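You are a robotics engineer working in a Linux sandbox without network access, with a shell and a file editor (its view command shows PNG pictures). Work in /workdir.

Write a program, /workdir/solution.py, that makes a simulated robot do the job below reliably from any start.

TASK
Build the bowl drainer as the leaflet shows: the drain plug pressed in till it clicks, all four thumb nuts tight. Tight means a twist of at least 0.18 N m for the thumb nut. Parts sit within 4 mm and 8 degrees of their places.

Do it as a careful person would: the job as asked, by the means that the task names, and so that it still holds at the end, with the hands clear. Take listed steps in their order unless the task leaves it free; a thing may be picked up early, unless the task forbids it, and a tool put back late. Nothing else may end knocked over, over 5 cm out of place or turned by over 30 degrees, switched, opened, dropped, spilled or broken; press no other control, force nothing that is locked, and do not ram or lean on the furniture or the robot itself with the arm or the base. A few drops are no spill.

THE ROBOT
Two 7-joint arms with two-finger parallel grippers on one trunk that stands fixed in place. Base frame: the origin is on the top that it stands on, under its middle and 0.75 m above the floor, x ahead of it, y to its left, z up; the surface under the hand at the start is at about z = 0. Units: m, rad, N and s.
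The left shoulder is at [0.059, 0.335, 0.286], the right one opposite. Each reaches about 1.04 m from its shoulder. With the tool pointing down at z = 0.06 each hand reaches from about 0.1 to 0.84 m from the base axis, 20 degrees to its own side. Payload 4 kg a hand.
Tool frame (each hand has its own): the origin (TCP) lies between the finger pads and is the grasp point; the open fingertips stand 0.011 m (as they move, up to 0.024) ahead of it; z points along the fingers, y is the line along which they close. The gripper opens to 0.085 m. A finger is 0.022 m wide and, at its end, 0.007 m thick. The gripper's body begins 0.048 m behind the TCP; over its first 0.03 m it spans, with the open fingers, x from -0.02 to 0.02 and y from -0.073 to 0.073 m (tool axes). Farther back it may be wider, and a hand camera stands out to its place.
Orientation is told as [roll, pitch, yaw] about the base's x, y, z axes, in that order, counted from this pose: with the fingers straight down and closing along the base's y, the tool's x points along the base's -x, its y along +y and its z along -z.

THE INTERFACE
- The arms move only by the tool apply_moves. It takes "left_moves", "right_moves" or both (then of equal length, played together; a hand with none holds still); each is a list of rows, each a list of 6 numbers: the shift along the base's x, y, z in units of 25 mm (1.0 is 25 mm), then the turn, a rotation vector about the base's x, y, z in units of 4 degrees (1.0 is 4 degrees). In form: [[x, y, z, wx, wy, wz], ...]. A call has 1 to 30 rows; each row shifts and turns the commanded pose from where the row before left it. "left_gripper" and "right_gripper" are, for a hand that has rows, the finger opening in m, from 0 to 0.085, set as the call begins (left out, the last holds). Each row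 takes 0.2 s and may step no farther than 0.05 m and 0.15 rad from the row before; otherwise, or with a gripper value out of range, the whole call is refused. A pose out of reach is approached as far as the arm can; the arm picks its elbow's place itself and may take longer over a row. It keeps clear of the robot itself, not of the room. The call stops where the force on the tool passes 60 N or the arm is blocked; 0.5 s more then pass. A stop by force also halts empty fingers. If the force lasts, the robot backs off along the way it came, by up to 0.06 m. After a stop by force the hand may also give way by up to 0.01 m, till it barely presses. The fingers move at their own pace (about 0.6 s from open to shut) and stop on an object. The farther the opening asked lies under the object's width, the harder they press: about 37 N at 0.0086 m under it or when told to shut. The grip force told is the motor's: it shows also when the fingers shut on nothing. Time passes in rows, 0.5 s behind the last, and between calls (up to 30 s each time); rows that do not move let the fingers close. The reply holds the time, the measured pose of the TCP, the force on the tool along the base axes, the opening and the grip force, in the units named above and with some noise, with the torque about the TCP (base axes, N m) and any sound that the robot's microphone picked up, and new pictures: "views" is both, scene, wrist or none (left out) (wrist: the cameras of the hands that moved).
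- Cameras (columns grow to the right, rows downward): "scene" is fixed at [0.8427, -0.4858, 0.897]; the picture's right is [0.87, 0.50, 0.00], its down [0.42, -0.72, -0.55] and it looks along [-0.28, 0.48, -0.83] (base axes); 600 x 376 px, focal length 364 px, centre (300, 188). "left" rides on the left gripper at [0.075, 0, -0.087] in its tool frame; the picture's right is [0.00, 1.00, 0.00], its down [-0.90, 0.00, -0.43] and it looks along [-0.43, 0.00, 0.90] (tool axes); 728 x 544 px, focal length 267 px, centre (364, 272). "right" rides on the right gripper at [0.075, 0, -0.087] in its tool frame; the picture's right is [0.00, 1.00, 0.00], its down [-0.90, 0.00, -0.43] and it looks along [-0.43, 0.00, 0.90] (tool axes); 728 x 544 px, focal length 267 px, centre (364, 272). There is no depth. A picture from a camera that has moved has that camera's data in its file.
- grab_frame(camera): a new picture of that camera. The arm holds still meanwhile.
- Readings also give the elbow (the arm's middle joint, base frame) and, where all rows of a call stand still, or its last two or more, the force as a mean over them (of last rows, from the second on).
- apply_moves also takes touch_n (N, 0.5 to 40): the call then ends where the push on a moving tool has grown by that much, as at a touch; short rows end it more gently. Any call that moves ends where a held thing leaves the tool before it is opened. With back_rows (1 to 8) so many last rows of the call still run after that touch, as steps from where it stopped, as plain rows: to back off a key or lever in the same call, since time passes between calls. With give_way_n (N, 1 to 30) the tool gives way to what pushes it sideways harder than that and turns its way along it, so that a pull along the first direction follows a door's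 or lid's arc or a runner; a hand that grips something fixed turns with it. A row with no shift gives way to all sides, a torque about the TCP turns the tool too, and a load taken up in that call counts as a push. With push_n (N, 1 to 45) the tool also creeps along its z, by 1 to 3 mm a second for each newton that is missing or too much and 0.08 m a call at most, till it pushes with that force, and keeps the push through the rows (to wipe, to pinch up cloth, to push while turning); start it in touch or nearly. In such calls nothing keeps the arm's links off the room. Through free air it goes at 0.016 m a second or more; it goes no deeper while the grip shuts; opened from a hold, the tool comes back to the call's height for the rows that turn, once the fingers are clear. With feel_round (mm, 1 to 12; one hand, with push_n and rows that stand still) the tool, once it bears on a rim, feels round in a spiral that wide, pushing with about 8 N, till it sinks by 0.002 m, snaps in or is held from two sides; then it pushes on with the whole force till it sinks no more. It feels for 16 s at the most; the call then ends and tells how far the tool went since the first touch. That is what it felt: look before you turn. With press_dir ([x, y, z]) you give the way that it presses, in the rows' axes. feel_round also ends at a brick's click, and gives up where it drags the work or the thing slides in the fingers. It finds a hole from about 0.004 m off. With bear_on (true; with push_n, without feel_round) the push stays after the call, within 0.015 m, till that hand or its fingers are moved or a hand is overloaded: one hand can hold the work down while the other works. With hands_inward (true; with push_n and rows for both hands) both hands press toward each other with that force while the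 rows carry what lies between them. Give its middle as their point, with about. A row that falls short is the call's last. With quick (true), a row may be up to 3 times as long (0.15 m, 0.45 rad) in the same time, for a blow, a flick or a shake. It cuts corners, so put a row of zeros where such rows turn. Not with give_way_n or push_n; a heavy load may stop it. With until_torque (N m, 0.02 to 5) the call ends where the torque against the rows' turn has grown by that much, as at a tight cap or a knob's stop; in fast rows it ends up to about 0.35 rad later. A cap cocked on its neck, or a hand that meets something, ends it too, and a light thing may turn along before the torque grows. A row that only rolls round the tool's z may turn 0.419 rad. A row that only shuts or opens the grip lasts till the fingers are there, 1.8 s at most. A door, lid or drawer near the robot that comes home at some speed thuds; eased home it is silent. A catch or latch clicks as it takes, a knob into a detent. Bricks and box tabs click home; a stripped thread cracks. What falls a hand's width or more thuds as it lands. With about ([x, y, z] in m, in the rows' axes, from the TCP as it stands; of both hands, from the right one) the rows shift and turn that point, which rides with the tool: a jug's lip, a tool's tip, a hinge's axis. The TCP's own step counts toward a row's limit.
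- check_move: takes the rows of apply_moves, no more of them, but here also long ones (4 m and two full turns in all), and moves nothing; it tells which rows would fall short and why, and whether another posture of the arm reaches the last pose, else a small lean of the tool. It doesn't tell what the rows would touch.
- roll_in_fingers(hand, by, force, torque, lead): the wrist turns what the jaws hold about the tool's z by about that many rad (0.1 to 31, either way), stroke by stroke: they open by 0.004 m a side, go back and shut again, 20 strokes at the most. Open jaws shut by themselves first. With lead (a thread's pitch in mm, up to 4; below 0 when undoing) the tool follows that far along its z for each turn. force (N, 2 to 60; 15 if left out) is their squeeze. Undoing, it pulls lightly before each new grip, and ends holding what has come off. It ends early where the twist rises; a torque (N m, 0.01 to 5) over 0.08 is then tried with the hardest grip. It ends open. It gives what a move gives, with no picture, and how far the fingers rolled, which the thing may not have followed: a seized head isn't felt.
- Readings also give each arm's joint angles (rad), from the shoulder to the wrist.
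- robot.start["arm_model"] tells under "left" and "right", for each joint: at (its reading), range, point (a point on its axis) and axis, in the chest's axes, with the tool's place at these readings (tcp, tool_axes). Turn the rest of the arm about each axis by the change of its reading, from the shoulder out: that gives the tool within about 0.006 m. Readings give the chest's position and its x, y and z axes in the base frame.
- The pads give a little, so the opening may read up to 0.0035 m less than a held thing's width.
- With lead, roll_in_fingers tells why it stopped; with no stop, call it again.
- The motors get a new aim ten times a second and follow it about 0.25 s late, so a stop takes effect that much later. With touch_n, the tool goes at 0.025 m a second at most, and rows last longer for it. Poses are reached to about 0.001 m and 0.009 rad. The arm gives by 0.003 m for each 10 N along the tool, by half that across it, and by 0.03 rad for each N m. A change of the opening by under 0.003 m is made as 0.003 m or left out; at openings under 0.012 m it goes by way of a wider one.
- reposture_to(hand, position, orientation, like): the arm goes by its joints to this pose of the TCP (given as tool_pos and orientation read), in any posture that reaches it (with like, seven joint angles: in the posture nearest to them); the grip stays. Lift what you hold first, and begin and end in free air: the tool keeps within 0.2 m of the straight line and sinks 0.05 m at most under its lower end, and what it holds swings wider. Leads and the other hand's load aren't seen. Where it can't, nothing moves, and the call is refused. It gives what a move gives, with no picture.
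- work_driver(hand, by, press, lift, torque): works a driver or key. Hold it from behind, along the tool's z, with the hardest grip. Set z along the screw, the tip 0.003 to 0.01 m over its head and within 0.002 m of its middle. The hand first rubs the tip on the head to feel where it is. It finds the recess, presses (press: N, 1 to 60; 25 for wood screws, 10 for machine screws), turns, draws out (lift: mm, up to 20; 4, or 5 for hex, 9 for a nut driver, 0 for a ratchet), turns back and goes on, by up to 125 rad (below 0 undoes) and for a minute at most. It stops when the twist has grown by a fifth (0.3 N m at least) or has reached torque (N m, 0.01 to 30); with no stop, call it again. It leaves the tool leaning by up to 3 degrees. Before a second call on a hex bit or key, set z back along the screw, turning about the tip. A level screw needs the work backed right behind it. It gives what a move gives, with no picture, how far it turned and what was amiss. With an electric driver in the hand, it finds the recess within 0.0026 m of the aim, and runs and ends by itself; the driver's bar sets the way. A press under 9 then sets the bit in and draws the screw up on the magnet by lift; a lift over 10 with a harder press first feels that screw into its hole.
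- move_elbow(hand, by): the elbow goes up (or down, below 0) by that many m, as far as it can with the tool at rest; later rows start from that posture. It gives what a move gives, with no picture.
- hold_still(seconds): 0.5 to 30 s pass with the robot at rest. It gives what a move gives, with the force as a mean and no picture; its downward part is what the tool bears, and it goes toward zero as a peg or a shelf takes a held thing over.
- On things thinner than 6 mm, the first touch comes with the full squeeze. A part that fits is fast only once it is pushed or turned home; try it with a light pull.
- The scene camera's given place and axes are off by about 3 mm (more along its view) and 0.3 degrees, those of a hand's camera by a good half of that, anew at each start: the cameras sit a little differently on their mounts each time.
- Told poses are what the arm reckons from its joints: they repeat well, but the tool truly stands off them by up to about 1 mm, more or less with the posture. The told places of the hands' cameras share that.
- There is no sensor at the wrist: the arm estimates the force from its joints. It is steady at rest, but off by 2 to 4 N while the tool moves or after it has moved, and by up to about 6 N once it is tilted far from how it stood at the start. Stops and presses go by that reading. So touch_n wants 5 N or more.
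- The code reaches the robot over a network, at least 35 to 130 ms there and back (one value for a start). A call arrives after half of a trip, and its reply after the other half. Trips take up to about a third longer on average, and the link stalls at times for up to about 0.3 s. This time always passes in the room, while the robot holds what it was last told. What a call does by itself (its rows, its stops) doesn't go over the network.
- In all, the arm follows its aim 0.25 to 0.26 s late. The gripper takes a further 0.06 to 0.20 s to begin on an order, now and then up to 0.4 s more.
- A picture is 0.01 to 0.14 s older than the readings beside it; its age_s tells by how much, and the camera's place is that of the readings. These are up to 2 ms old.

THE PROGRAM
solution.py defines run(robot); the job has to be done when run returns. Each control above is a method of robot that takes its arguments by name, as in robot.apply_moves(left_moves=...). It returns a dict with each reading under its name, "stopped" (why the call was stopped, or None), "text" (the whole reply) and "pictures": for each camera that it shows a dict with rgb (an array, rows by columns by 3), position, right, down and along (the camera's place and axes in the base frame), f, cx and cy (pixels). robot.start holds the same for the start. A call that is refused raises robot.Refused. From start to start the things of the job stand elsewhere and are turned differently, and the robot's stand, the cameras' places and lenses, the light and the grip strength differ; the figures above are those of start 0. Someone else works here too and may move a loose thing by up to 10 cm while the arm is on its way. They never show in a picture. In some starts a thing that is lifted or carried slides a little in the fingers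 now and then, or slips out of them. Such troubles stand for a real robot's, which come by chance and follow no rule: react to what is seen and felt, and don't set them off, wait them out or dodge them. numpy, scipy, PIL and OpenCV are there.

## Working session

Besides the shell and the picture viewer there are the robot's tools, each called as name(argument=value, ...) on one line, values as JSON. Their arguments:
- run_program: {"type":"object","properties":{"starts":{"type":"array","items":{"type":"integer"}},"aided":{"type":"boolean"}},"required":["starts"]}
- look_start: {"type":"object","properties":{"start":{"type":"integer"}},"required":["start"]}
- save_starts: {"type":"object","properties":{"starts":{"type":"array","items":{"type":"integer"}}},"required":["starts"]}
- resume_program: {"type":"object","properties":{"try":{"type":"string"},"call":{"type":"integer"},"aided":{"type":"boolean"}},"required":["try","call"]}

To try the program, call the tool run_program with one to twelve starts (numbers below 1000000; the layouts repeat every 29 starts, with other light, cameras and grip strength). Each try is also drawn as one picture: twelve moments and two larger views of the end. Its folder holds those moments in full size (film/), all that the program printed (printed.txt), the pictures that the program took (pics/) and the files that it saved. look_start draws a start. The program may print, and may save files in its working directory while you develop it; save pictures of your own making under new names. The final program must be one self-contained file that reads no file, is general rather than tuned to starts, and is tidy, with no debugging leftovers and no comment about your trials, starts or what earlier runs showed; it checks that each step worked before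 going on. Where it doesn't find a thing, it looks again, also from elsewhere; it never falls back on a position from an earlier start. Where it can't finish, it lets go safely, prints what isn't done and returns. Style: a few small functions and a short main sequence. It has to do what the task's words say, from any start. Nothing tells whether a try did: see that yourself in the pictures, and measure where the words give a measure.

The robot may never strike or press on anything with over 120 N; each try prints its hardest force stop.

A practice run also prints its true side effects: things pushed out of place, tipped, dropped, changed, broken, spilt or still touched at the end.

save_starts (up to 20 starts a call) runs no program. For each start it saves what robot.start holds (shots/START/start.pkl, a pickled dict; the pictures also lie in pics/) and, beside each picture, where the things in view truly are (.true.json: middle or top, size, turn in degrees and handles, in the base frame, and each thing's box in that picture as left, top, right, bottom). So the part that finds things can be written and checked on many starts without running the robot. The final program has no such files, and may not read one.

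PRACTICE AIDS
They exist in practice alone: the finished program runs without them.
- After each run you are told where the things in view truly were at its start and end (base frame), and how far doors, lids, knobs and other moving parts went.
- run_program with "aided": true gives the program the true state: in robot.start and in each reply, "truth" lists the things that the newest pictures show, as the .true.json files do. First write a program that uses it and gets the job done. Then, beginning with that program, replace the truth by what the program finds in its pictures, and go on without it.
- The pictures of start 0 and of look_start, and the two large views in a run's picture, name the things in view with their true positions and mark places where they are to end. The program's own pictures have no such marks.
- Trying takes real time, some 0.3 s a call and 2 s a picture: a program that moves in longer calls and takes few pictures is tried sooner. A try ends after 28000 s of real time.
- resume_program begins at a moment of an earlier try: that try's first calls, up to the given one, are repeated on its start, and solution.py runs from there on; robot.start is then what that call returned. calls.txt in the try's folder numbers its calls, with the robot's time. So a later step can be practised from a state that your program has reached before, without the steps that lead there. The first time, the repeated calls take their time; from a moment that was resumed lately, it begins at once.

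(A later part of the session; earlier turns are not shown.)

View /workdir/v/a.png

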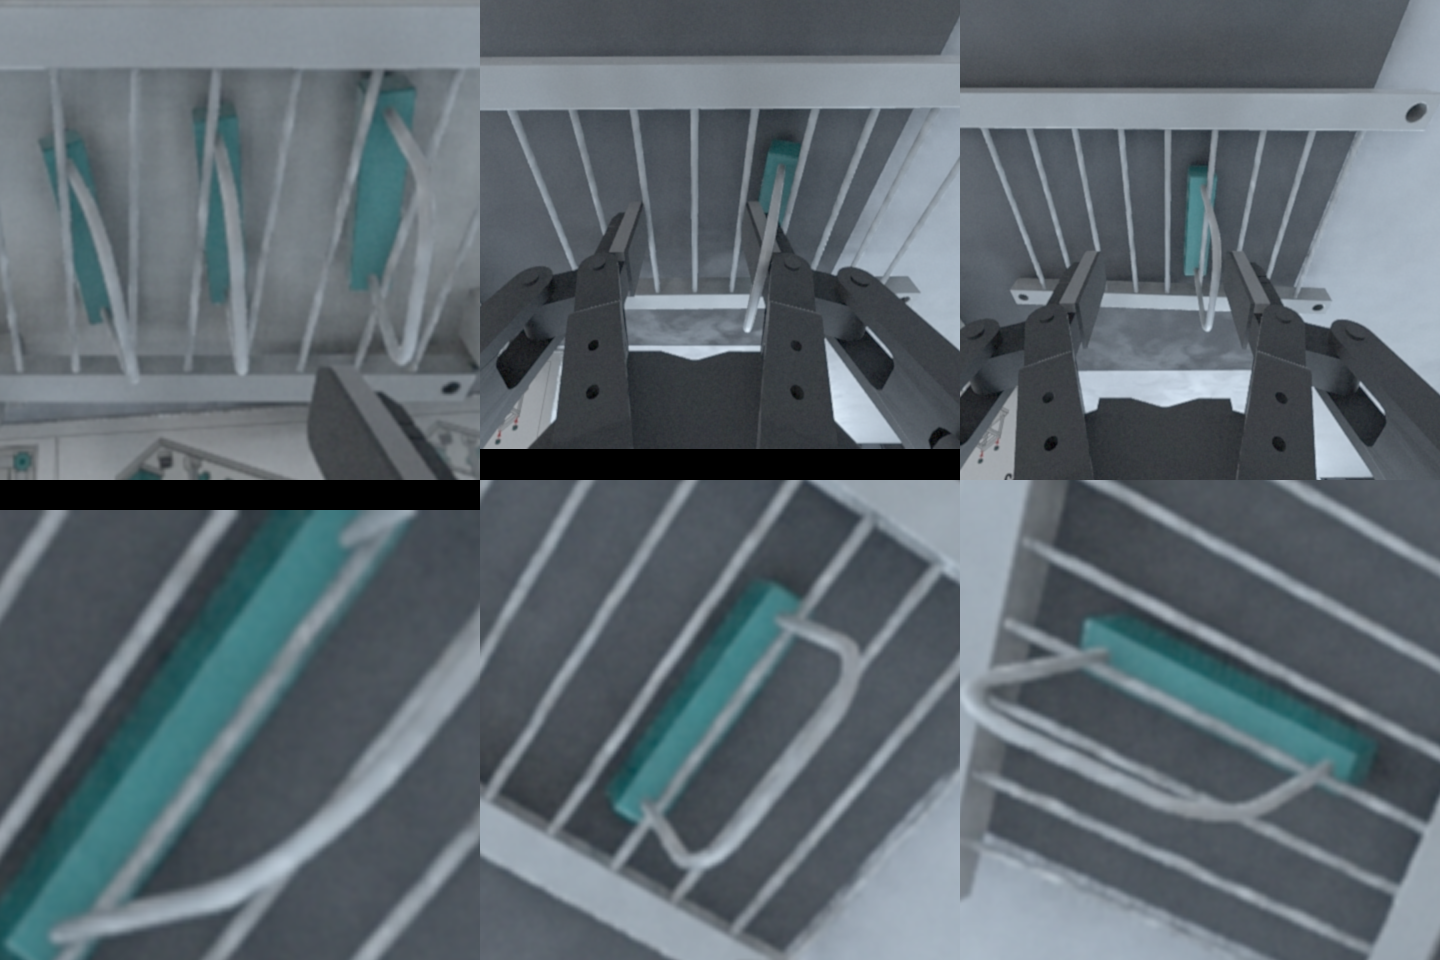

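```bash
cd /workdir && ls && wc -l src/*.py final_0610.py solution.py && cat final.sh build.sh && diff -r src src_bak_0620 | head -500
```

```text
__pycache__
all.py
b31351.pkl
build.sh
cal.py
clean.sh
dev.py
dims.pkl
dims.py
dims0.pkl
e1.py
e10.py
e11.py
e12.py
e13.py
e14.py
e15.py
e16.py
e17.py
e2.py
e3.py
e4.py
e5.py
e6.py
e60.py
e61.py
e62.py
e63.py
e7.py
e8.py
e9.py
ed.py
ev.sh
final.sh
final_0610.py
final_keep.py
jl.sh
leaflets.pkl
lib.py
loads.pkl
mkres.py
mock.py
mont.py
pics
runall.sh
runs
shots
solution.py
src
src_006
src_008
src_bak_0050
src_bak_0315
src_bak_0405
src_bak_0620
src_bak_2150
start0
sum.sh
t1.py
t10.py
t11.py
t12.py
t13.py
t14.py
t15.py
t16.py
t17.py
t18.py
t19.py
t2.py
t20.py
t21.py
t22.py
t23.py
t24.py
t25.py
t26.py
t27.py
t28.py
t29.py
t3.py
t30.py
t31.py
t32.py
t33.py
t34.py
t35.py
t36.py
t37.py
t38.py
t39.py
t4.py
t40.py
t41.py
t42.py
t43.py
t44.py
t5.py
t6.py
t7.py
t8.py
t9.py
v
z_dev.py
z_odd.py
z_odd2.py
z_odd3.py
z_res.py
z_res0.py
    79 src/a_geom.py
   123 src/b_shape.py
   110 src/c_parts.py
   202 src/d_view.py
    84 src/e_find.py
   124 src/f_kinds.py
   221 src/g_arm.py
   380 src/h_world.py
    73 src/i_plan.py
   407 src/j_work.py
  1680 final_0610.py
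  1967 solution.py
  5450 total
cd /workdir; cat src/[a-z]_*.py | grep -vE '^\s*log\(' > ${1:-solution.py}; python3 -m py_compile ${1:-solution.py} && (python3 -m pyflakes ${1:-solution.py} 2>/dev/null; grep -n "log(" ${1:-solution.py} | grep -v np.log; wc -l ${1:-solution.py})
cd /workdir; cat src/[a-z]_*.py z_dev.py $1 > solution.py; python3 -c "import solution"
diff -r src/f_kinds.py src_bak_0620/f_kinds.py
48,51d47
<     def turn_range(self, rest):
<         """How far the part can be turned about the vertical, as it lies so, till it looks the same again."""
<         return 2 * np.pi / (self.repeats if abs(rest[2, 2]) > 0.999 else 1)
< 
124d119
< SEATS = dict(LEAFLET_STEPS)
diff -r src/g_arm.py src_bak_0620/g_arm.py
49,50c49,50
<     ledge holds points along the leaflet's top, over which the upper arm has to pass, give is how far
<     the last push has left the arm's aim under the tool, and drops lists where a load has fallen from.
---
>     ledge holds points along the leaflet's top, over which the upper arm has to pass, and give is how far
>     the last push has left the arm's aim under the tool.
54c54
<         self.robot, self.side, self.shunned, self.drops, self.clicks, self.ledge, self.give = robot, side, [], [], 0, None, 0.0
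---
>         self.robot, self.side, self.shunned, self.clicks, self.ledge, self.give = robot, side, [], 0, None, 0.0
85d84
<             self.drops.append(thing.lost_at)
diff -r src/h_world.py src_bak_0620/h_world.py
95,109c95,97
<     def fitted(self, kind):
<         return [thing for thing in self.things if thing.kind is kind and thing.seat is not None]
< 
<     def strays(self, kind):
<         """The loose parts of this kind that lie on the rack."""
<         return [thing for thing in self.loose(kind) if self.over_tray(thing.middle, 5 * MM)]
< 
<     def empty_seats(self, kind):
<         return [seat for seat in SEATS[kind] if all(apart(seat, thing.seat) > MM for thing in self.fitted(kind))]
< 
<     def over_tray(self, points, margin=0.01):
<         return (np.abs(carry(inverse(self.tray.place), points)[..., :2]) < TRAY.shape.high[:2] + margin).all(-1)
< 
<     def rack_height(self):
<         return max(carry(place, shape.corners)[:, 2].max() for shape, place in self.bodies() if self.over_tray(place[:3, 3]))
---
>     def empty_seats(self, kind, seats):
>         taken = [thing.seat for thing in self.things if thing.kind is kind and thing.seat is not None]
>         return [seat for seat in seats if all(apart(seat, other) > MM for other in taken)]
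306c294,295
<             for rank, (score, guess) in enumerate(evidence.candidates(shape, rest, kind.turn_range(rest), len(missing) + 8, self.on_table)):
---
>             turn = 2 * np.pi / (kind.repeats if abs(rest[2, 2]) > 0.999 else 1)
>             for rank, (score, guess) in enumerate(evidence.candidates(shape, rest, turn, len(missing) + 8, self.on_table)):
322,371d310
< 
<     def in_seat(self, thing, place):
<         """Whether a part in this pose stands in or over a seat in which no other one is."""
<         others = [other.place for other in self.loose(thing.kind) if other is not thing]
<         seats = [self.tray.place @ seat for seat in self.empty_seats(thing.kind)]
<         in_one, taken = (any(np.hypot(*(place - spot)[:2, 3]) < reach for spot in spots) for spots, reach in ((seats, 7 * MM), (others, 0.015)))
<         return place[2, 2] > 0.9 and in_one and not taken
< 
<     def misfit(self, thing, place):
<         """How far a part in this pose would float over what is there, or stick in it; the shelf may have knocked the hoops aside."""
<         body, but = [(thing.shape, place)], [thing] + self.fitted(HOOP) * (thing.kind is SHELF)
<         cores = carry(place, [corners.mean(0) for _, corners, _ in thing.shape.solids])
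<         inside = -min(other.clearance(carry(inverse(where), cores)).min() for other, where in self.bodies(*but))
<         over, above = self.headroom(body), self.clearance(body, [thing])
<         return 0.0 if self.in_seat(thing, place) else max(min(over, above), -over, -self.clearance(body, but), 1.5 * inside)
< 
<     def perched(self, thing, guess, views):
<         """The best fit near a guess of a part that may rest on the rack in any way."""
<         shape, others, views = thing.shape, self.bodies(thing), best_views(thing.shape, guess, views)
<         if not views:
<             return guess, 0.0
<         half = shape.high - shape.middle
<         turns = np.minimum(np.degrees(10 * MM / np.sqrt(half @ half - half ** 2)), 14)
<         place, quality = fit(shape, guess, views, spread(4, turns, guess), others)
<         shown, whole = (sum(view.edges(shape, place, bodies).weight.sum() for view in views) for bodies in (others, []))
<         hidden = 0.0 if self.in_seat(thing, place) else max(0, 0.65 - shown / (whole + 1))
<         return place, quality - hidden - 100 * max(0, self.misfit(thing, place) - 2.5 * MM) - 0.4 * thing.refutations(place)
< 
<     def find_on_rack(self, kind, views):
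<         """Looks for a part that has fallen on the rack: into a seat, or at any height and more and more aslant."""
<         thing, shape, least = self.missing(kind)[0], kind.shape, 0.4 if kind is SHELF else 0.5
<         frame = flat(*self.tray.middle[:2], 0, heading(self.tray.place))
<         size, cell = np.array([0.32, 0.17]) + 2 * shape.radius, (3 if shape.radius > 0.07 else 2) * MM
<         evidence = Evidence([view.suited_to(shape) for view in views], self.bodies(), frame, size, cell)
<         fits = [self.perched(thing, shifted(self.tray.place @ seat, UP * kind.entry * share), views)
<                 for seat in self.empty_seats(kind) for share in (0, 0.5, 1)]
<         for slant in (0, 0.3, 0.6):
<             guesses = []
<             for rest, way in itertools.product(kind.rests, (X, -X, Y, -Y) if slant else [X]):
<                 rest = turned(rest, way * slant, carry(rest, shape.middle))
<                 for height in np.arange(2 * MAT, self.rack_height() + 4 * MM, 8 * MM) - carry(rest, shape.corners)[:, 2].min():
<                     guesses += evidence.candidates(shape, shifted(rest, UP * height), kind.turn_range(rest), 8, self.over_tray)
<             guesses = (guess for _, guess in sorted(guesses, key=lambda guess: -guess[0]) if self.misfit(thing, guess) < 6 * MM)
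<             fits += [self.perched(thing, guess, views) for guess in itertools.islice(guesses, 24)]
<             place, quality = max(fits, key=quality_of)
<             log("rack", kind.name, slant, [(round(float(q), 2), (carry(inverse(frame) @ p, kind.shape.middle) / MM).round().astype(int).tolist(), round(np.degrees(angle(p[:3, 2], UP)))) for (p, q) in sorted(fits, key=quality_of)[::-1][:4]])
<             if quality > least + 0.12:
<                 break
<         if quality > least:
<             thing.place, thing.views = place, best_views(shape, place, views)
diff -r src/i_plan.py src_bak_0620/i_plan.py
44c44
< def best_way(bench, arms, starts, goals, rests, spots, direct=True):
---
> def best_way(bench, arms, starts, goals, rests, spots):
47c47
<     best = plan(bench, arms, starts, goals, kind.holds) if direct else (np.inf, None)
---
>     best = plan(bench, arms, starts, goals, kind.holds)
59,67c59,63
< def next_move(bench, arms, kind):
<     """A move that fits a loose part of this kind or, failing that, lays one where and how it is better taken.
< 
<     A part that has fallen on the rack comes first. The shelf is then laid aside, so that the hoops can be seen to.
<     """
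<     starts = [(thing, thing.place) for thing in bench.strays(kind) or bench.loose(kind)]
<     goals = [(seat, bench.tray.place @ seat) for seat in bench.empty_seats(kind)]
<     direct = not (kind is SHELF and bench.strays(kind) and starts[0][1][2, 3] < 0.11)
<     cost, move = best_way(bench, arms, starts, goals, [kind.rests[0], kind.halfway], bench.free_spots(kind.shape)[:8], direct)
---
> def next_move(bench, arms, kind, free_seats):
>     """A move that fits a loose part of this kind or, failing that, lays one where and how it is better taken."""
>     starts = [(thing, thing.place) for thing in bench.loose(kind)]
>     goals = [(seat, bench.tray.place @ seat) for seat in free_seats]
>     cost, move = best_way(bench, arms, starts, goals, [kind.rests[0], kind.halfway], bench.free_spots(kind.shape)[:8])
diff -r src/j_work.py src_bak_0620/j_work.py
124c124
<         for count, (spot, height, least) in enumerate(looks, 1):
---
>         for spot, height, least in looks:
131,132d130
<             if bench.missing(kind) and kind is not TRAY and count in (3, len(spots)) and bench.over_tray(spots[0], 0.04 * count):
<                 bench.find_on_rack(kind, self.look_over_rack())
136,147d133
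<     def look_over_rack(self):
<         """Pictures of the rack from three sides; the tray is measured anew in them."""
<         bench = self.bench
<         spots = carry(bench.tray.place, [(-0.1, -0.03, 0), (-0.02, 0.02, 0), (0.08, -0.03, 0)])
<         views = [view for spot in spots for view in self.look_at(spot, 0.18 + bench.rack_height())]
<         if not views:
<             raise Trouble("the rack is not to be seen")
<         place, quality = bench.measure_tray(bench.tray.place, views, 4)
<         if quality > 0.45:
<             bench.move_tray(place)
<         return views
< 
150c136
<         before, earlier, stray = thing.place, thing.views[:2], thing in self.bench.strays(thing.kind)
---
>         before, earlier = thing.place, thing.views[:2]
152,153d137
<         if stray:
<             place, quality = max((place, quality + 0.03), self.bench.perched(thing, before, [view] + earlier), key=quality_of)
155c139
<         if quality < (0.45 if stray else 0.58):
---
>         if quality < 0.58:
350,363c334,335
<     def check_hoops(self):
<         """Finds those hoops that a falling part has knocked off their ribs."""
<         views = self.look_over_rack()
<         for thing in self.bench.fitted(HOOP):
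<             place, quality = fit(thing.shape, thing.place, views, spread(2, 4), self.bench.bodies(thing))
<             log("inspect", thing, place, quality)
<             if quality < 0.5 or apart(place, thing.place) > 3.5 * MM or twist(place, thing.place) > 0.1:
<                 thing.lose(thing.middle)
<         for _ in self.bench.missing(HOOP):
<             self.bench.find_on_rack(HOOP, views)
< 
<     def fit_next(self, kind):
<         """Makes one move with a part of this kind, or puts right what a fall has upset; tells whether all its seats are filled."""
<         bench = self.bench
---
>     def fit_next(self, kind, seats):
>         """Makes one move with a part of this kind; tells whether all its seats are filled."""
366,373c338
<         if not bench.fitted(SHELF) and any(bench.over_tray(spot, 0.05) for arm in self.arms for spot in arm.drops):
<             self.check_hoops()
<             if not bench.strays(kind):
<                 for arm in self.arms:
<                     arm.drops.clear()
<                 if kind is not HOOP and bench.empty_seats(HOOP):
<                     self.persist(15, self.fit_next, HOOP)
<         move = next_move(bench, self.arms, kind)
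---
>         move = next_move(self.bench, self.arms, kind, self.bench.empty_seats(kind, seats))
377c342
<             move.thing.place = bench.grounded(kind.shape, kind.levelled(move.thing.place))
---
>             move.thing.place = self.bench.grounded(kind.shape, kind.levelled(move.thing.place))
380c345
<         return not bench.empty_seats(kind)
---
>         return not self.bench.empty_seats(kind, seats)
401c366
<             worker.persist(10 + 3 * len(places), worker.fit_next, kind)
---
>             worker.persist(8 + 3 * len(places), worker.fit_next, kind, places)
404c369
<         left = [kind.name for kind in SEATS if worker.bench.empty_seats(kind)]
---
>         left = [kind.name for kind, places in LEAFLET_STEPS if worker.bench.empty_seats(kind, places)]
```

```bash
cd /workdir && cp final_0610.py solution.py && cat src/i_plan.py src/j_work.py
```

```text
# ---------------------------------------------------------------- planning

Move = collections.namedtuple("Move", "arm hold thing start goal seat")


def cheapest(options, appraise):
    """The best outcome of options that are listed with a least cost; appraising them is slow."""
    best = np.inf, None
    for option in sorted(options, key=lambda option: option[0]):
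        if option[0] < best[0]:
            best = min(best, appraise(*option), key=lambda outcome: outcome[0])
    return best


def plan(bench, arms, starts, goals, ways):
    """The cost of the easiest move from one of the starts (part, pose) to one of the goals (seat, pose), and that move."""
    things = [thing for thing, _ in starts]
    kind = things[0].kind

    def stances(arm, hold, places):
        options = [(max(arm.strain(tool), arm.strain(shifted(tool, UP * (kind.entry + 0.03)))), label, place @ twin)
                   for label, place in places for twin in kind.twins for tool in [place @ twin @ hold.tool] if tool[2, 2] < -0.4]
        return [option for option in options if option[0] < np.inf]

    def appraise(_, arm, hold, takes, puts):
        release = hold._replace(opening=min(hold.opening, hold.width + 10 * MM))
        take_cost, take = cheapest(takes, lambda cost, thing, place: (cost + bench.crowding(hold, place, [thing]), (thing, place)))
        if take is None:
            return np.inf, None
        put_cost, put = cheapest(puts, lambda cost, seat, place: (cost + bench.crowding(release, place, take[:1]), (place, seat)))
        return hold.cost + 0.3 * arm.at(arm.parking) + take_cost + put_cost, put and Move(arm, hold, *take, *put)

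    options = []
    for arm, hold in itertools.product(arms, ways):
        takes = stances(arm, hold, starts)
        puts = takes and stances(arm, hold, goals)
        if puts:
            options.append((hold.cost + sum(min(stance[0] for stance in side) for side in (takes, puts)), arm, hold, takes, puts))
    return cheapest(options, appraise)


def best_way(bench, arms, starts, goals, rests, spots, direct=True):
    """The cost of bringing a part to a seat, if need be laid down on the way as in these rests, and the first move."""
    kind = starts[0][0].kind
    best = plan(bench, arms, starts, goals, kind.holds) if direct else (np.inf, None)
    for depth, rest in enumerate(rests):
        for spot, yaw in itertools.product(spots, np.arange(8 // kind.repeats if rest[2, 2] > 0.999 else 8) * np.pi / 4):
            place = flat(*spot[:2], 0, heading(bench.mat) + yaw) @ rest
            if best[0] > 7 + 7 * depth and bench.clearance([(kind.shape, place)]) > 8 * MM:
                cost, move = plan(bench, arms, starts, [(None, place)], kind.all_holds)
                if cost + 3 < best[0]:
                    onward, _ = best_way(bench, arms, [(move.thing, place)], goals, rests[:depth], spots[:3])
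                    best = min(best, (cost + 3 + onward, move), key=lambda outcome: outcome[0])
    return best


def next_move(bench, arms, kind):
    """A move that fits a loose part of this kind or, failing that, lays one where and how it is better taken.

    A part that has fallen on the rack comes first. The shelf is then laid aside, so that the hoops can be seen to.
    """
    starts = [(thing, thing.place) for thing in bench.strays(kind) or bench.loose(kind)]
    goals = [(seat, bench.tray.place @ seat) for seat in bench.empty_seats(kind)]
    direct = not (kind is SHELF and bench.strays(kind) and starts[0][1][2, 3] < 0.11)
    cost, move = best_way(bench, arms, starts, goals, [kind.rests[0], kind.halfway], bench.free_spots(kind.shape)[:8], direct)
    if move is None:
        for thing, _ in starts:
            thing.lose(thing.middle)
        raise Trouble(f"no way to take the {kind.name} to its place")
    log("plan", kind.name, round(cost, 2), move.arm.side, "relay" * (move.seat is None))
    return move


# ---------------------------------------------------------------- the work

LEAD = 1.0 * MM / (2 * np.pi)  # how far a nut sinks for each rad
TIGHT = 0.26  # N m


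class Worker:
    """Both arms at the bench."""

    def __init__(self, robot):
        self.robot, self.bench = robot, Bench()
        self.arms = [Arm(robot, side) for side in ("left", "right")]

    def travel(self, arm, goal, **options):
        """Parks the other arm and goes up and over everything, to the goal or as near above it as is clear."""
        self.park(but=arm)
        self.pass_over(arm, goal, **options)

    def park(self, but=None):
        for arm in self.arms:
            if arm is not but and not arm.at(arm.parking, 0.05, 4):
                self.pass_over(arm, arm.parking)
        return True

    def pass_over(self, arm, goal, look=False, gap=None):
        goal = arm.within_reach(at_height(goal, max(goal[2, 3], self.bench.clear_height(arm, goal))))
        for again in (False, True):
            if again or arm.wound_up():
                self.go_round(arm, goal if again else arm.tool)
            arm.lift_elbow()
            way = self.way_over(arm, goal)
            arm.follow(between(arm.tool, way[0], 0.02) + [tool for a, b in zip(way, way[1:]) for tool in between(a, b, 0.047)], gap)
            if arm.at(way[-1], 0.015, 0.1):
                break
            log("short", arm, way[-1])
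            arm.shunned.append(goal)
        else:
            raise Trouble(f"the {arm.side} arm does not get there")
        arm.lift_elbow()
        arm.go(arm.within_reach(at_height(goal, arm.tool[2, 3])), goal, step=0.025, look=look)
        if not arm.at(goal, 8 * MM):
            log("short", arm, goal)
            arm.shunned.append(goal)
            raise Trouble(f"the {arm.side} arm does not get there")

    def way_over(self, arm, goal):
        """The poses from over here to over a goal. A load goes round the tray and stays low, in case it should fall."""
        sweep = arm.sweep(goal, self.bench.detour(arm.tool[:3, 3], goal[:3, 3], arm.shoulder) if arm.load else [])
        rows, heights, slope = np.arange(len(sweep)), np.array([tool[2, 3] for tool in sweep]), 0.0
        if arm.load:
            heights[1:-1], slope = min(heights[[0, -1]]) + 0.026, 0.07
        for _ in range(5):
            way = [arm.within_reach(at_height(tool, height)) for tool, height in zip(sweep, heights)]
            needed = [max(self.bench.clear_height(arm, tool), (tool[2, 3] + 0.04) * (arm.leeway(tool) < 0.08)) for tool in way]
            needed = (needed - slope * np.maximum(np.abs(rows - rows[:, None]) - 1, 0)).max(1)
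            if (needed < heights + MM).all():
                break
            heights = np.maximum(heights, needed)
        return way

    @staticmethod
    def go_round(arm, goal):
        """Goes high up and on to above a goal by the joints, where they are wound up or the straight way fell short."""
        arm.go(arm.within_reach(at_height(arm.tool, HIGH)), step=0.03)
        arm.repose(arm.within_reach(at_height(righted(goal, 1), HIGH)))

    def withdraw(self, arm, **options):
        """Goes straight up till the hand is clear."""
        free = backed_off(arm.tool)
        height = max(free[2, 3] + 0.012, self.bench.clear_height(arm, free) + 5 * MM)
        arm.rise(free, shifted(free, UP * 0.012), arm.within_reach(at_height(free, height)), **options)

    def look_at(self, point, height):
        """The pictures (one or none) of a point of the bench, from about so high above it."""
        def appraise(cost, arm, tool):
            return cost + 40 * max(0, self.bench.clear_height(arm, tool) - tool[2, 3]), (arm, tool)
        options, arms = [], [arm for arm in self.arms if arm.load] or self.arms
        for arm, yaw, lean in itertools.product(arms, np.arange(12) * np.pi / 6, (0, 0.3)):
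            turn = rot(UP * yaw) @ DOWN @ rot(Y * lean)
            tool = pose(point - turn @ carry(CAMERA, np.array([0, -0.3, 1]) * height), turn)
            options.append((arm.strain(tool) + 3 * lean + apart(tool, arm.tool) + 0.3 * twist(tool, arm.tool), arm, tool))
        choice = cheapest(options, appraise)[1]
        if choice is None:
            return []
        self.travel(*choice, look=True, gap=None if choice[0].load else OPEN)
        return [choice[0].view]

    def survey(self):
        """Looks the bench over and finds the parts, the plainly seen ones first."""
        bench, scene = self.bench, self.robot.start["pictures"]["scene"]
        far, near = [View(scene, told_place(scene))] + [arm.view for arm in self.arms if arm.view], []
        bench.find_mat(far)
        for side in (0.2, -0.2):
            if bench.mat is None:
                far += self.look_at(np.array([0.55, side, 0]), 0.45)
                bench.find_mat(far)
        if bench.mat is None:
            raise Trouble("the mat is not to be seen")
        self.place_leaflet(far)
        for column, x in enumerate((-0.33, -0.11, 0.11, 0.33)):
            for y in (0.07, -0.09)[::(-1) ** column]:
                near += self.look_at(carry(bench.mat, (x, y, 0)), 0.27)
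        bench.mat = fit(MAT_SHAPE, bench.mat, near or far, spread((3, 3, 0), (0, 0, 0.4)))[0]
        self.place_leaflet(far + near)
        for least, kind in itertools.product((0.63, 0.5), KIT):
            bench.find(kind, far + near, bench.mat, (1.1, 0.56), least)
        return True

    def place_leaflet(self, views):
        self.bench.find_leaflet(views)
        for arm in self.arms:
            arm.ledge = carry(self.bench.leaflet, LEAFLET_TOP)

    def search(self, kind):
        """Looks from place to place till all parts of this kind are found."""
        bench, views = self.bench, []
        spots = list(carry(bench.mat, [(x, y, 0) for x in np.arange(0.42, -0.43, -0.14) for y in (0.11, -0.02, -0.15)]))
        for thing in bench.missing(kind):
            if thing.lost_at is not None:
                spots = [thing.lost_at] + sorted(spots, key=lambda spot: np.linalg.norm(spot - thing.lost_at))
        looks = [(spot, 0.18, 0.55 if rank < 3 else 0.65) for rank, spot in enumerate(spots)] + [(spot, 0.13, 0.5) for spot in spots]
        for count, (spot, height, least) in enumerate(looks, 1):
            if not bench.missing(kind):
                return
            views = views[-2:] + self.look_at(spot, height + kind.shape.radius)
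            bench.find_near(kind, views, spot, least)
            if bench.missing(kind) and views:
                bench.recheck(views[-1], spot, 0.12)
            if bench.missing(kind) and kind is not TRAY and count in (3, len(spots)) and bench.over_tray(spots[0], 0.04 * count):
                bench.find_on_rack(kind, self.look_over_rack())
        if not bench.loose(kind):
            raise Stuck(f"a {kind.name} is not to be found")

    def look_over_rack(self):
        """Pictures of the rack from three sides; the tray is measured anew in them."""
        bench = self.bench
        spots = carry(bench.tray.place, [(-0.1, -0.03, 0), (-0.02, 0.02, 0), (0.08, -0.03, 0)])
        views = [view for spot in spots for view in self.look_at(spot, 0.18 + bench.rack_height())]
        if not views:
            raise Trouble("the rack is not to be seen")
        place, quality = bench.measure_tray(bench.tray.place, views, 4)
        if quality > 0.45:
            bench.move_tray(place)
        return views

    def relocate(self, thing, view):
        """Measures a loose part anew in a picture; looks round it if it does not clearly lie as it did."""
        before, earlier, stray = thing.place, thing.views[:2], thing in self.bench.strays(thing.kind)
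        place, quality = self.bench.measure(thing, before, [view])
        if stray:
            place, quality = max((place, quality + 0.03), self.bench.perched(thing, before, [view] + earlier), key=quality_of)
        log("relocate", thing, place, quality)
        if quality < (0.45 if stray else 0.58):
            thing.lose(thing.middle)
            self.bench.find_near(thing.kind, [view], thing.lost_at, max(0.45, quality + 0.1))
            if thing.place is not None:
                place, earlier = thing.place, []
            elif quality < (0.36 if thing.kind is PLUG else 0.45):
                raise Trouble(f"the {thing.kind.name} is not where it was")
        thing.place = min((place @ twin for twin in thing.kind.twins), key=lambda twin: twist(twin, before))
        thing.views = [view] + earlier

    def watch_tray(self, arm):
        """Measures the tray anew in the hand's picture or, if it is not seen there, from higher up."""
        bench, load = self.bench, arm.bodies(arm.tool)[2:]
        place, quality = bench.measure_tray(bench.tray.place, [arm.view], 2, load)
        log("tray", bench.tray, place, quality)
        if quality < 0.5:
            views = self.look_at(bench.tray.middle, 0.34) or [arm.view]
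            guesses = Evidence(views, [], flat(*bench.tray.middle[:2]), (0.6, 0.6), 3 * MM).candidates(TRAY.shape, TRAY.rests[0], 2 * np.pi, 3)
            place, quality = max((bench.measure_tray(guess, views, 5) for guess in [bench.tray.place] + [guess for _, guess in guesses]),
                                 key=quality_of)
            log("tray", bench.tray, place, quality)
        if quality < 0.4:
            raise Trouble("the tray is not to be seen")
        bench.move_tray(place)

    @staticmethod
    def watch_load(arm):
        """Measures in the hand's picture how the part lies in the fingers; tells whether it is seen there."""
        pinch = carry(arm.tool, (0, 0, finger_tip(arm.gap) - 4 * MM))
        (still, as_gripped), (slid, as_slid) = (
            fit(arm.load.shape, arm.tool @ arm.gripped, [arm.view], errors, about=pinch)
            for errors in (spread((0.9, 0.4, 0.35), (0.5, 0.4, 0.5), arm.tool @ arm.level), spread((3, 0.5, 4), (0.7, 5, 0.7), arm.tool)))
        log("load", arm, ((still, as_gripped), (slid, as_slid)))
        if as_slid > max(as_gripped + 0.12, 0.35):
            arm.gripped = arm.held = inverse(arm.tool) @ slid
        elif as_gripped > 0.3:
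            arm.held = inverse(arm.tool) @ still
        return as_gripped > 0.3 or as_slid > 0.35

    def take(self, move):
        """Looks at the part from close by and grips it."""
        arm, hold, thing = move.arm, move.hold, move.thing
        thing.place = move.start
        self.travel(arm, backed_off(move.start @ hold.tool), gap=OPEN, look=True)
        self.relocate(thing, arm.view)
        tool = thing.place @ hold.tool
        worse = self.bench.crowding(hold, thing.place, [thing]) - self.bench.crowding(hold, move.start, [thing])
        swung = twist(thing.place, move.start) > 0.55 or angle(thing.place[:3, 2], move.start[:3, 2]) > 0.42
        if apart(thing.place, move.start) > 0.012 or swung or worse > 1.5 or arm.posture(tool)[0] > 0.725:
            raise Trouble(f"the {thing.kind.name} lies otherwise than it seemed")
        arm.go(at_height(backed_off(tool), arm.tool[2, 3]), gap=hold.opening)
        arm.go(backed_off(tool), tool, step=5 * MM, touch_n=9)
        if arm.at(tool, 2.5 * MM):
            arm.follow([], gap=hold.width - 9 * MM, rest=1)
            if max(hold.width - (3 if thing.kind is PLUG else 4.5) * MM, hold.width / 2) < arm.gap < hold.width + 2.5 * MM:
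                return arm.load_up(thing, hold)
            if thing.kind not in (LEG, HOLDER):  # those are as wide when they lie the other way round
                thing.refuted.append(thing.place)
            arm.follow([], gap=hold.opening, rest=1)
        arm.shunned.append(tool)
        self.withdraw(arm)
        for view in self.look_at(thing.middle, 0.24):
            self.bench.recheck(view, thing.middle, 0.18)
        raise Trouble(f"the fingers missed the {thing.kind.name}")

    @staticmethod
    def let_go(arm, **options):
        arm.load.place, arm.load = arm.tool @ arm.held, None
        arm.follow([], gap=arm.grip + 11 * MM, rest=1, **options)

    def set_down(self, arm, place):
        """Lays the load on the bench."""
        self.travel(arm, place @ inverse(arm.held), look=True)
        self.watch_load(arm)
        thing, tool = arm.load, self.bench.grounded(arm.load.shape, place) @ inverse(arm.held)
        arm.go(at_height(tool, arm.tool[2, 3]), shifted(tool, -UP * 2 * MM), step=3 * MM, touch_n=6)
        self.let_go(arm)
        self.withdraw(arm, look=True)
        thing.views = [arm.view]

    def aim(self, arm, seat):
        """Brings the load just over its seat, by pictures, and gives the tool's pose for the seated part."""
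        bench, kind = self.bench, arm.load.kind
        self.travel(arm, bench.tray.place @ seat @ inverse(arm.held), look=True)
        for _ in range(5):
            seen = self.watch_load(arm)
            self.watch_tray(arm)
            home = bench.tray.place @ seat @ inverse(arm.held)
            if not seen or bench.clearance(arm.bodies(home)[:2]) < -3 * MM:
                raise Trouble(f"the {kind.name} is held badly")
            hover = shifted(home, UP * (kind.entry + 7 * MM))
            aside = apart(at_height(hover, arm.tool[2, 3]), arm.tool)
            if aside < 3.5 * MM and arm.at(hover, 0.02):
                return home
            if not arm.at(arm.within_reach(at_height(hover, arm.tool[2, 3])), 0.012, 0.2):
                self.travel(arm, home, look=True)
            elif arm.go(at_height(hover, max(arm.tool[2, 3] - 2 * aside, hover[2, 3])), hover, step=5 * MM, touch_n=9, look=True):
                self.withdraw(arm, look=True)
        raise Trouble(f"the {kind.name} does not get over its place")

    @staticmethod
    def insert(arm, home):
        """Lowers the load into its seat and presses it home (a nut: onto its thread); tells whether it went all the way."""
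        kind = arm.load.kind
        force, slack = {PLUG: (35, 3.5 * MM), NUT: (6, 7 * MM)}.get(kind, (15, 3.5 * MM))
        arm.go(shifted(home, UP * (kind.entry + 5 * MM)), step=8 * MM)
        arm.go(shifted(home, UP * (kind.entry + 4 * MM)), shifted(home, -UP * 2 * MM), step=3 * MM, touch_n=7)
        log("lowered", arm, home)
        if arm.tool[2, 3] - home[2, 3] > slack:
            arm.press(max(force, 9), 3, feel_round=4)
            log("felt", arm, home)
        arm.press(force, 5)
        log("pressed", arm, home)
        return arm.tool[2, 3] - home[2, 3] < slack

    def click_in(self, arm, thing):
        """Presses on the plug's top with the shut fingertips till it clicks."""
        clicks, top = arm.clicks, carry(thing.place, UP * thing.shape.high[2]) + UP * finger_tip(0)
        tool = min((pose(top, rot(UP * yaw) @ DOWN) for yaw in np.arange(12) * np.pi / 6),
                   key=lambda tool: arm.strain(tool) + twist(tool, arm.tool))
        self.travel(arm, tool, gap=0)
        arm.go(shifted(tool, -UP * 2 * MM), step=4 * MM, touch_n=7)
        log("lowered", arm, tool)
        arm.press(42, 10)
        log("pressed", arm, tool)
        proud = arm.tool[2, 3] - top[2] > 3 * MM
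        self.withdraw(arm)
        if arm.clicks == clicks and proud:
            thing.lose(thing.middle)
            raise Trouble("the drain plug does not click in")
        if arm.clicks == clicks:
            print("The drain plug is pressed down to its place, but no click was heard.")

    def screw_on(self, arm):
        """Starts a nut in the grip that brought it and runs it down in the fingers; tells whether it came tight on the rail."""
        start, axis, room = arm.tool, (arm.tool @ arm.held)[:3, 3], 2.6 + arm.spin * arm.joints[6]
        turns = np.linspace(0, np.clip(room, 0.1, 2.6), 21)[1:]
        arm.follow([shifted(turned(start, -UP * turn, axis), -UP * turn * LEAD) for turn in turns])
        over = (arm.tool @ arm.held)[:3, 3] + UP * (6 * MM + finger_tip(arm.gap))
        log("stroke", arm, plumb(over, arm.tool))
        self.let_go(arm)
        arm.rise(plumb(over, arm.tool))
        arm.go(plumb(over, arm.tool), step=2 * MM)
        free_runs = 0
        for _ in range(6):
            stopped = arm.note(self.robot.roll_in_fingers(hand=arm.side, by=16, force=20, torque=TIGHT, lead=1.0))
            log("stroke", arm, plumb(over, arm.tool))
            if arm.gap < arm.grip:
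                return False
            if "torque" in stopped and (free_runs >= 2 or arm.tool[2, 3] < over[2] - 2.5 * MM):
                return True
            free_runs += not stopped
        return False

    def inspect(self, thing, views):
        """Checks in pictures, if need be from elsewhere too, that a fitted part sits where it belongs."""
        for again in (False, True):
            views = again and self.look_at(thing.middle, 0.12 + thing.shape.radius) or views
            place, quality = fit(thing.shape, thing.place, views, spread((1.5, 1.5, 2), 1.5), self.bench.bodies(thing))
            log("inspect", thing, place, quality)
            off = np.linalg.norm(carry(place, thing.shape.middle) - thing.middle) > 6 * MM or angle(place[:3, 2], UP) > 0.12
            if quality > 0.3 and not (off and quality > 0.5):
                return
        thing.lose(thing.middle)
        thing.place = place if quality > 0.5 else None
        raise Trouble(f"the {thing.kind.name} does not sit right")

    def put_in(self, move):
        """Brings the load into its seat; gives its pose on the tray."""
        seat = inverse(self.bench.tray.place) @ move.goal
        for _ in range(3):
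            if self.insert(move.arm, self.aim(move.arm, seat)):
                return seat
            self.withdraw(move.arm)
        move.arm.shunned.append(move.goal @ move.hold.tool)
        raise Trouble(f"the {move.thing.kind.name} does not go in")

    def mount(self, move):
        """Puts the load in, makes it fast, lets go and checks it."""
        arm, thing, clicks = move.arm, move.thing, move.arm.clicks
        seat = self.put_in(move)
        tight = thing.kind is NUT and self.screw_on(arm)
        if arm.load:
            self.let_go(arm, look=True)
        thing.seat, close_up = seat, arm.view
        self.withdraw(arm, look=True)
        views = [view for view in (close_up, arm.view) if view]
        self.watch_tray(arm)
        self.inspect(thing, views)
        if thing.kind is NUT and not tight:
            thing.seat = None
            raise Stuck("a thumb nut does not get tight")
        if thing.kind is PLUG and arm.clicks == clicks:
            self.click_in(arm, thing)

    def check_hoops(self):
        """Finds those hoops that a falling part has knocked off their ribs."""
        views = self.look_over_rack()
        for thing in self.bench.fitted(HOOP):
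            place, quality = fit(thing.shape, thing.place, views, spread(2, 4), self.bench.bodies(thing))
            log("inspect", thing, place, quality)
            if quality < 0.5 or apart(place, thing.place) > 3.5 * MM or twist(place, thing.place) > 0.1:
                thing.lose(thing.middle)
        for _ in self.bench.missing(HOOP):
            self.bench.find_on_rack(HOOP, views)

    def fit_next(self, kind):
        """Makes one move with a part of this kind, or puts right what a fall has upset; tells whether all its seats are filled."""
        bench = self.bench
        for wanted in (TRAY, kind):
            self.search(wanted)
        if not bench.fitted(SHELF) and any(bench.over_tray(spot, 0.05) for arm in self.arms for spot in arm.drops):
            self.check_hoops()
            if not bench.strays(kind):
                for arm in self.arms:
                    arm.drops.clear()
                if kind is not HOOP and bench.empty_seats(HOOP):
                    self.persist(15, self.fit_next, HOOP)
        move = next_move(bench, self.arms, kind)
        self.take(move)
        if move.seat is None:
            self.set_down(move.arm, move.goal)
            move.thing.place = bench.grounded(kind.shape, kind.levelled(move.thing.place))
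        else:
            self.mount(move)
        return not bench.empty_seats(kind)

    def persist(self, tries, step, *arguments):
        """Repeats a step, each time with empty hands, till it tells that it is through."""
        for _ in range(tries):
            try:
                for arm in self.arms:
                    if arm.load:
                        self.set_down(arm, arm.source)
                if step(*arguments):
                    return
            except (Trouble, self.robot.Refused) as trouble:
                print(f"Once more, as {trouble}.")
        raise Stuck("the same step went wrong too often")


def run(robot):
    worker = Worker(robot)
    try:
        worker.persist(3, worker.survey)
        for kind, places in LEAFLET_STEPS:
            worker.persist(10 + 3 * len(places), worker.fit_next, kind)
            print(f"Fitted: {len(places)} x {kind.name}.")
    except Stuck as reason:
        left = [kind.name for kind in SEATS if worker.bench.empty_seats(kind)]
        print(f"Stopped, as {reason}. Not fitted: {', '.join(left)}.")
    with contextlib.suppress(Stuck):
        worker.persist(3, worker.park)
```

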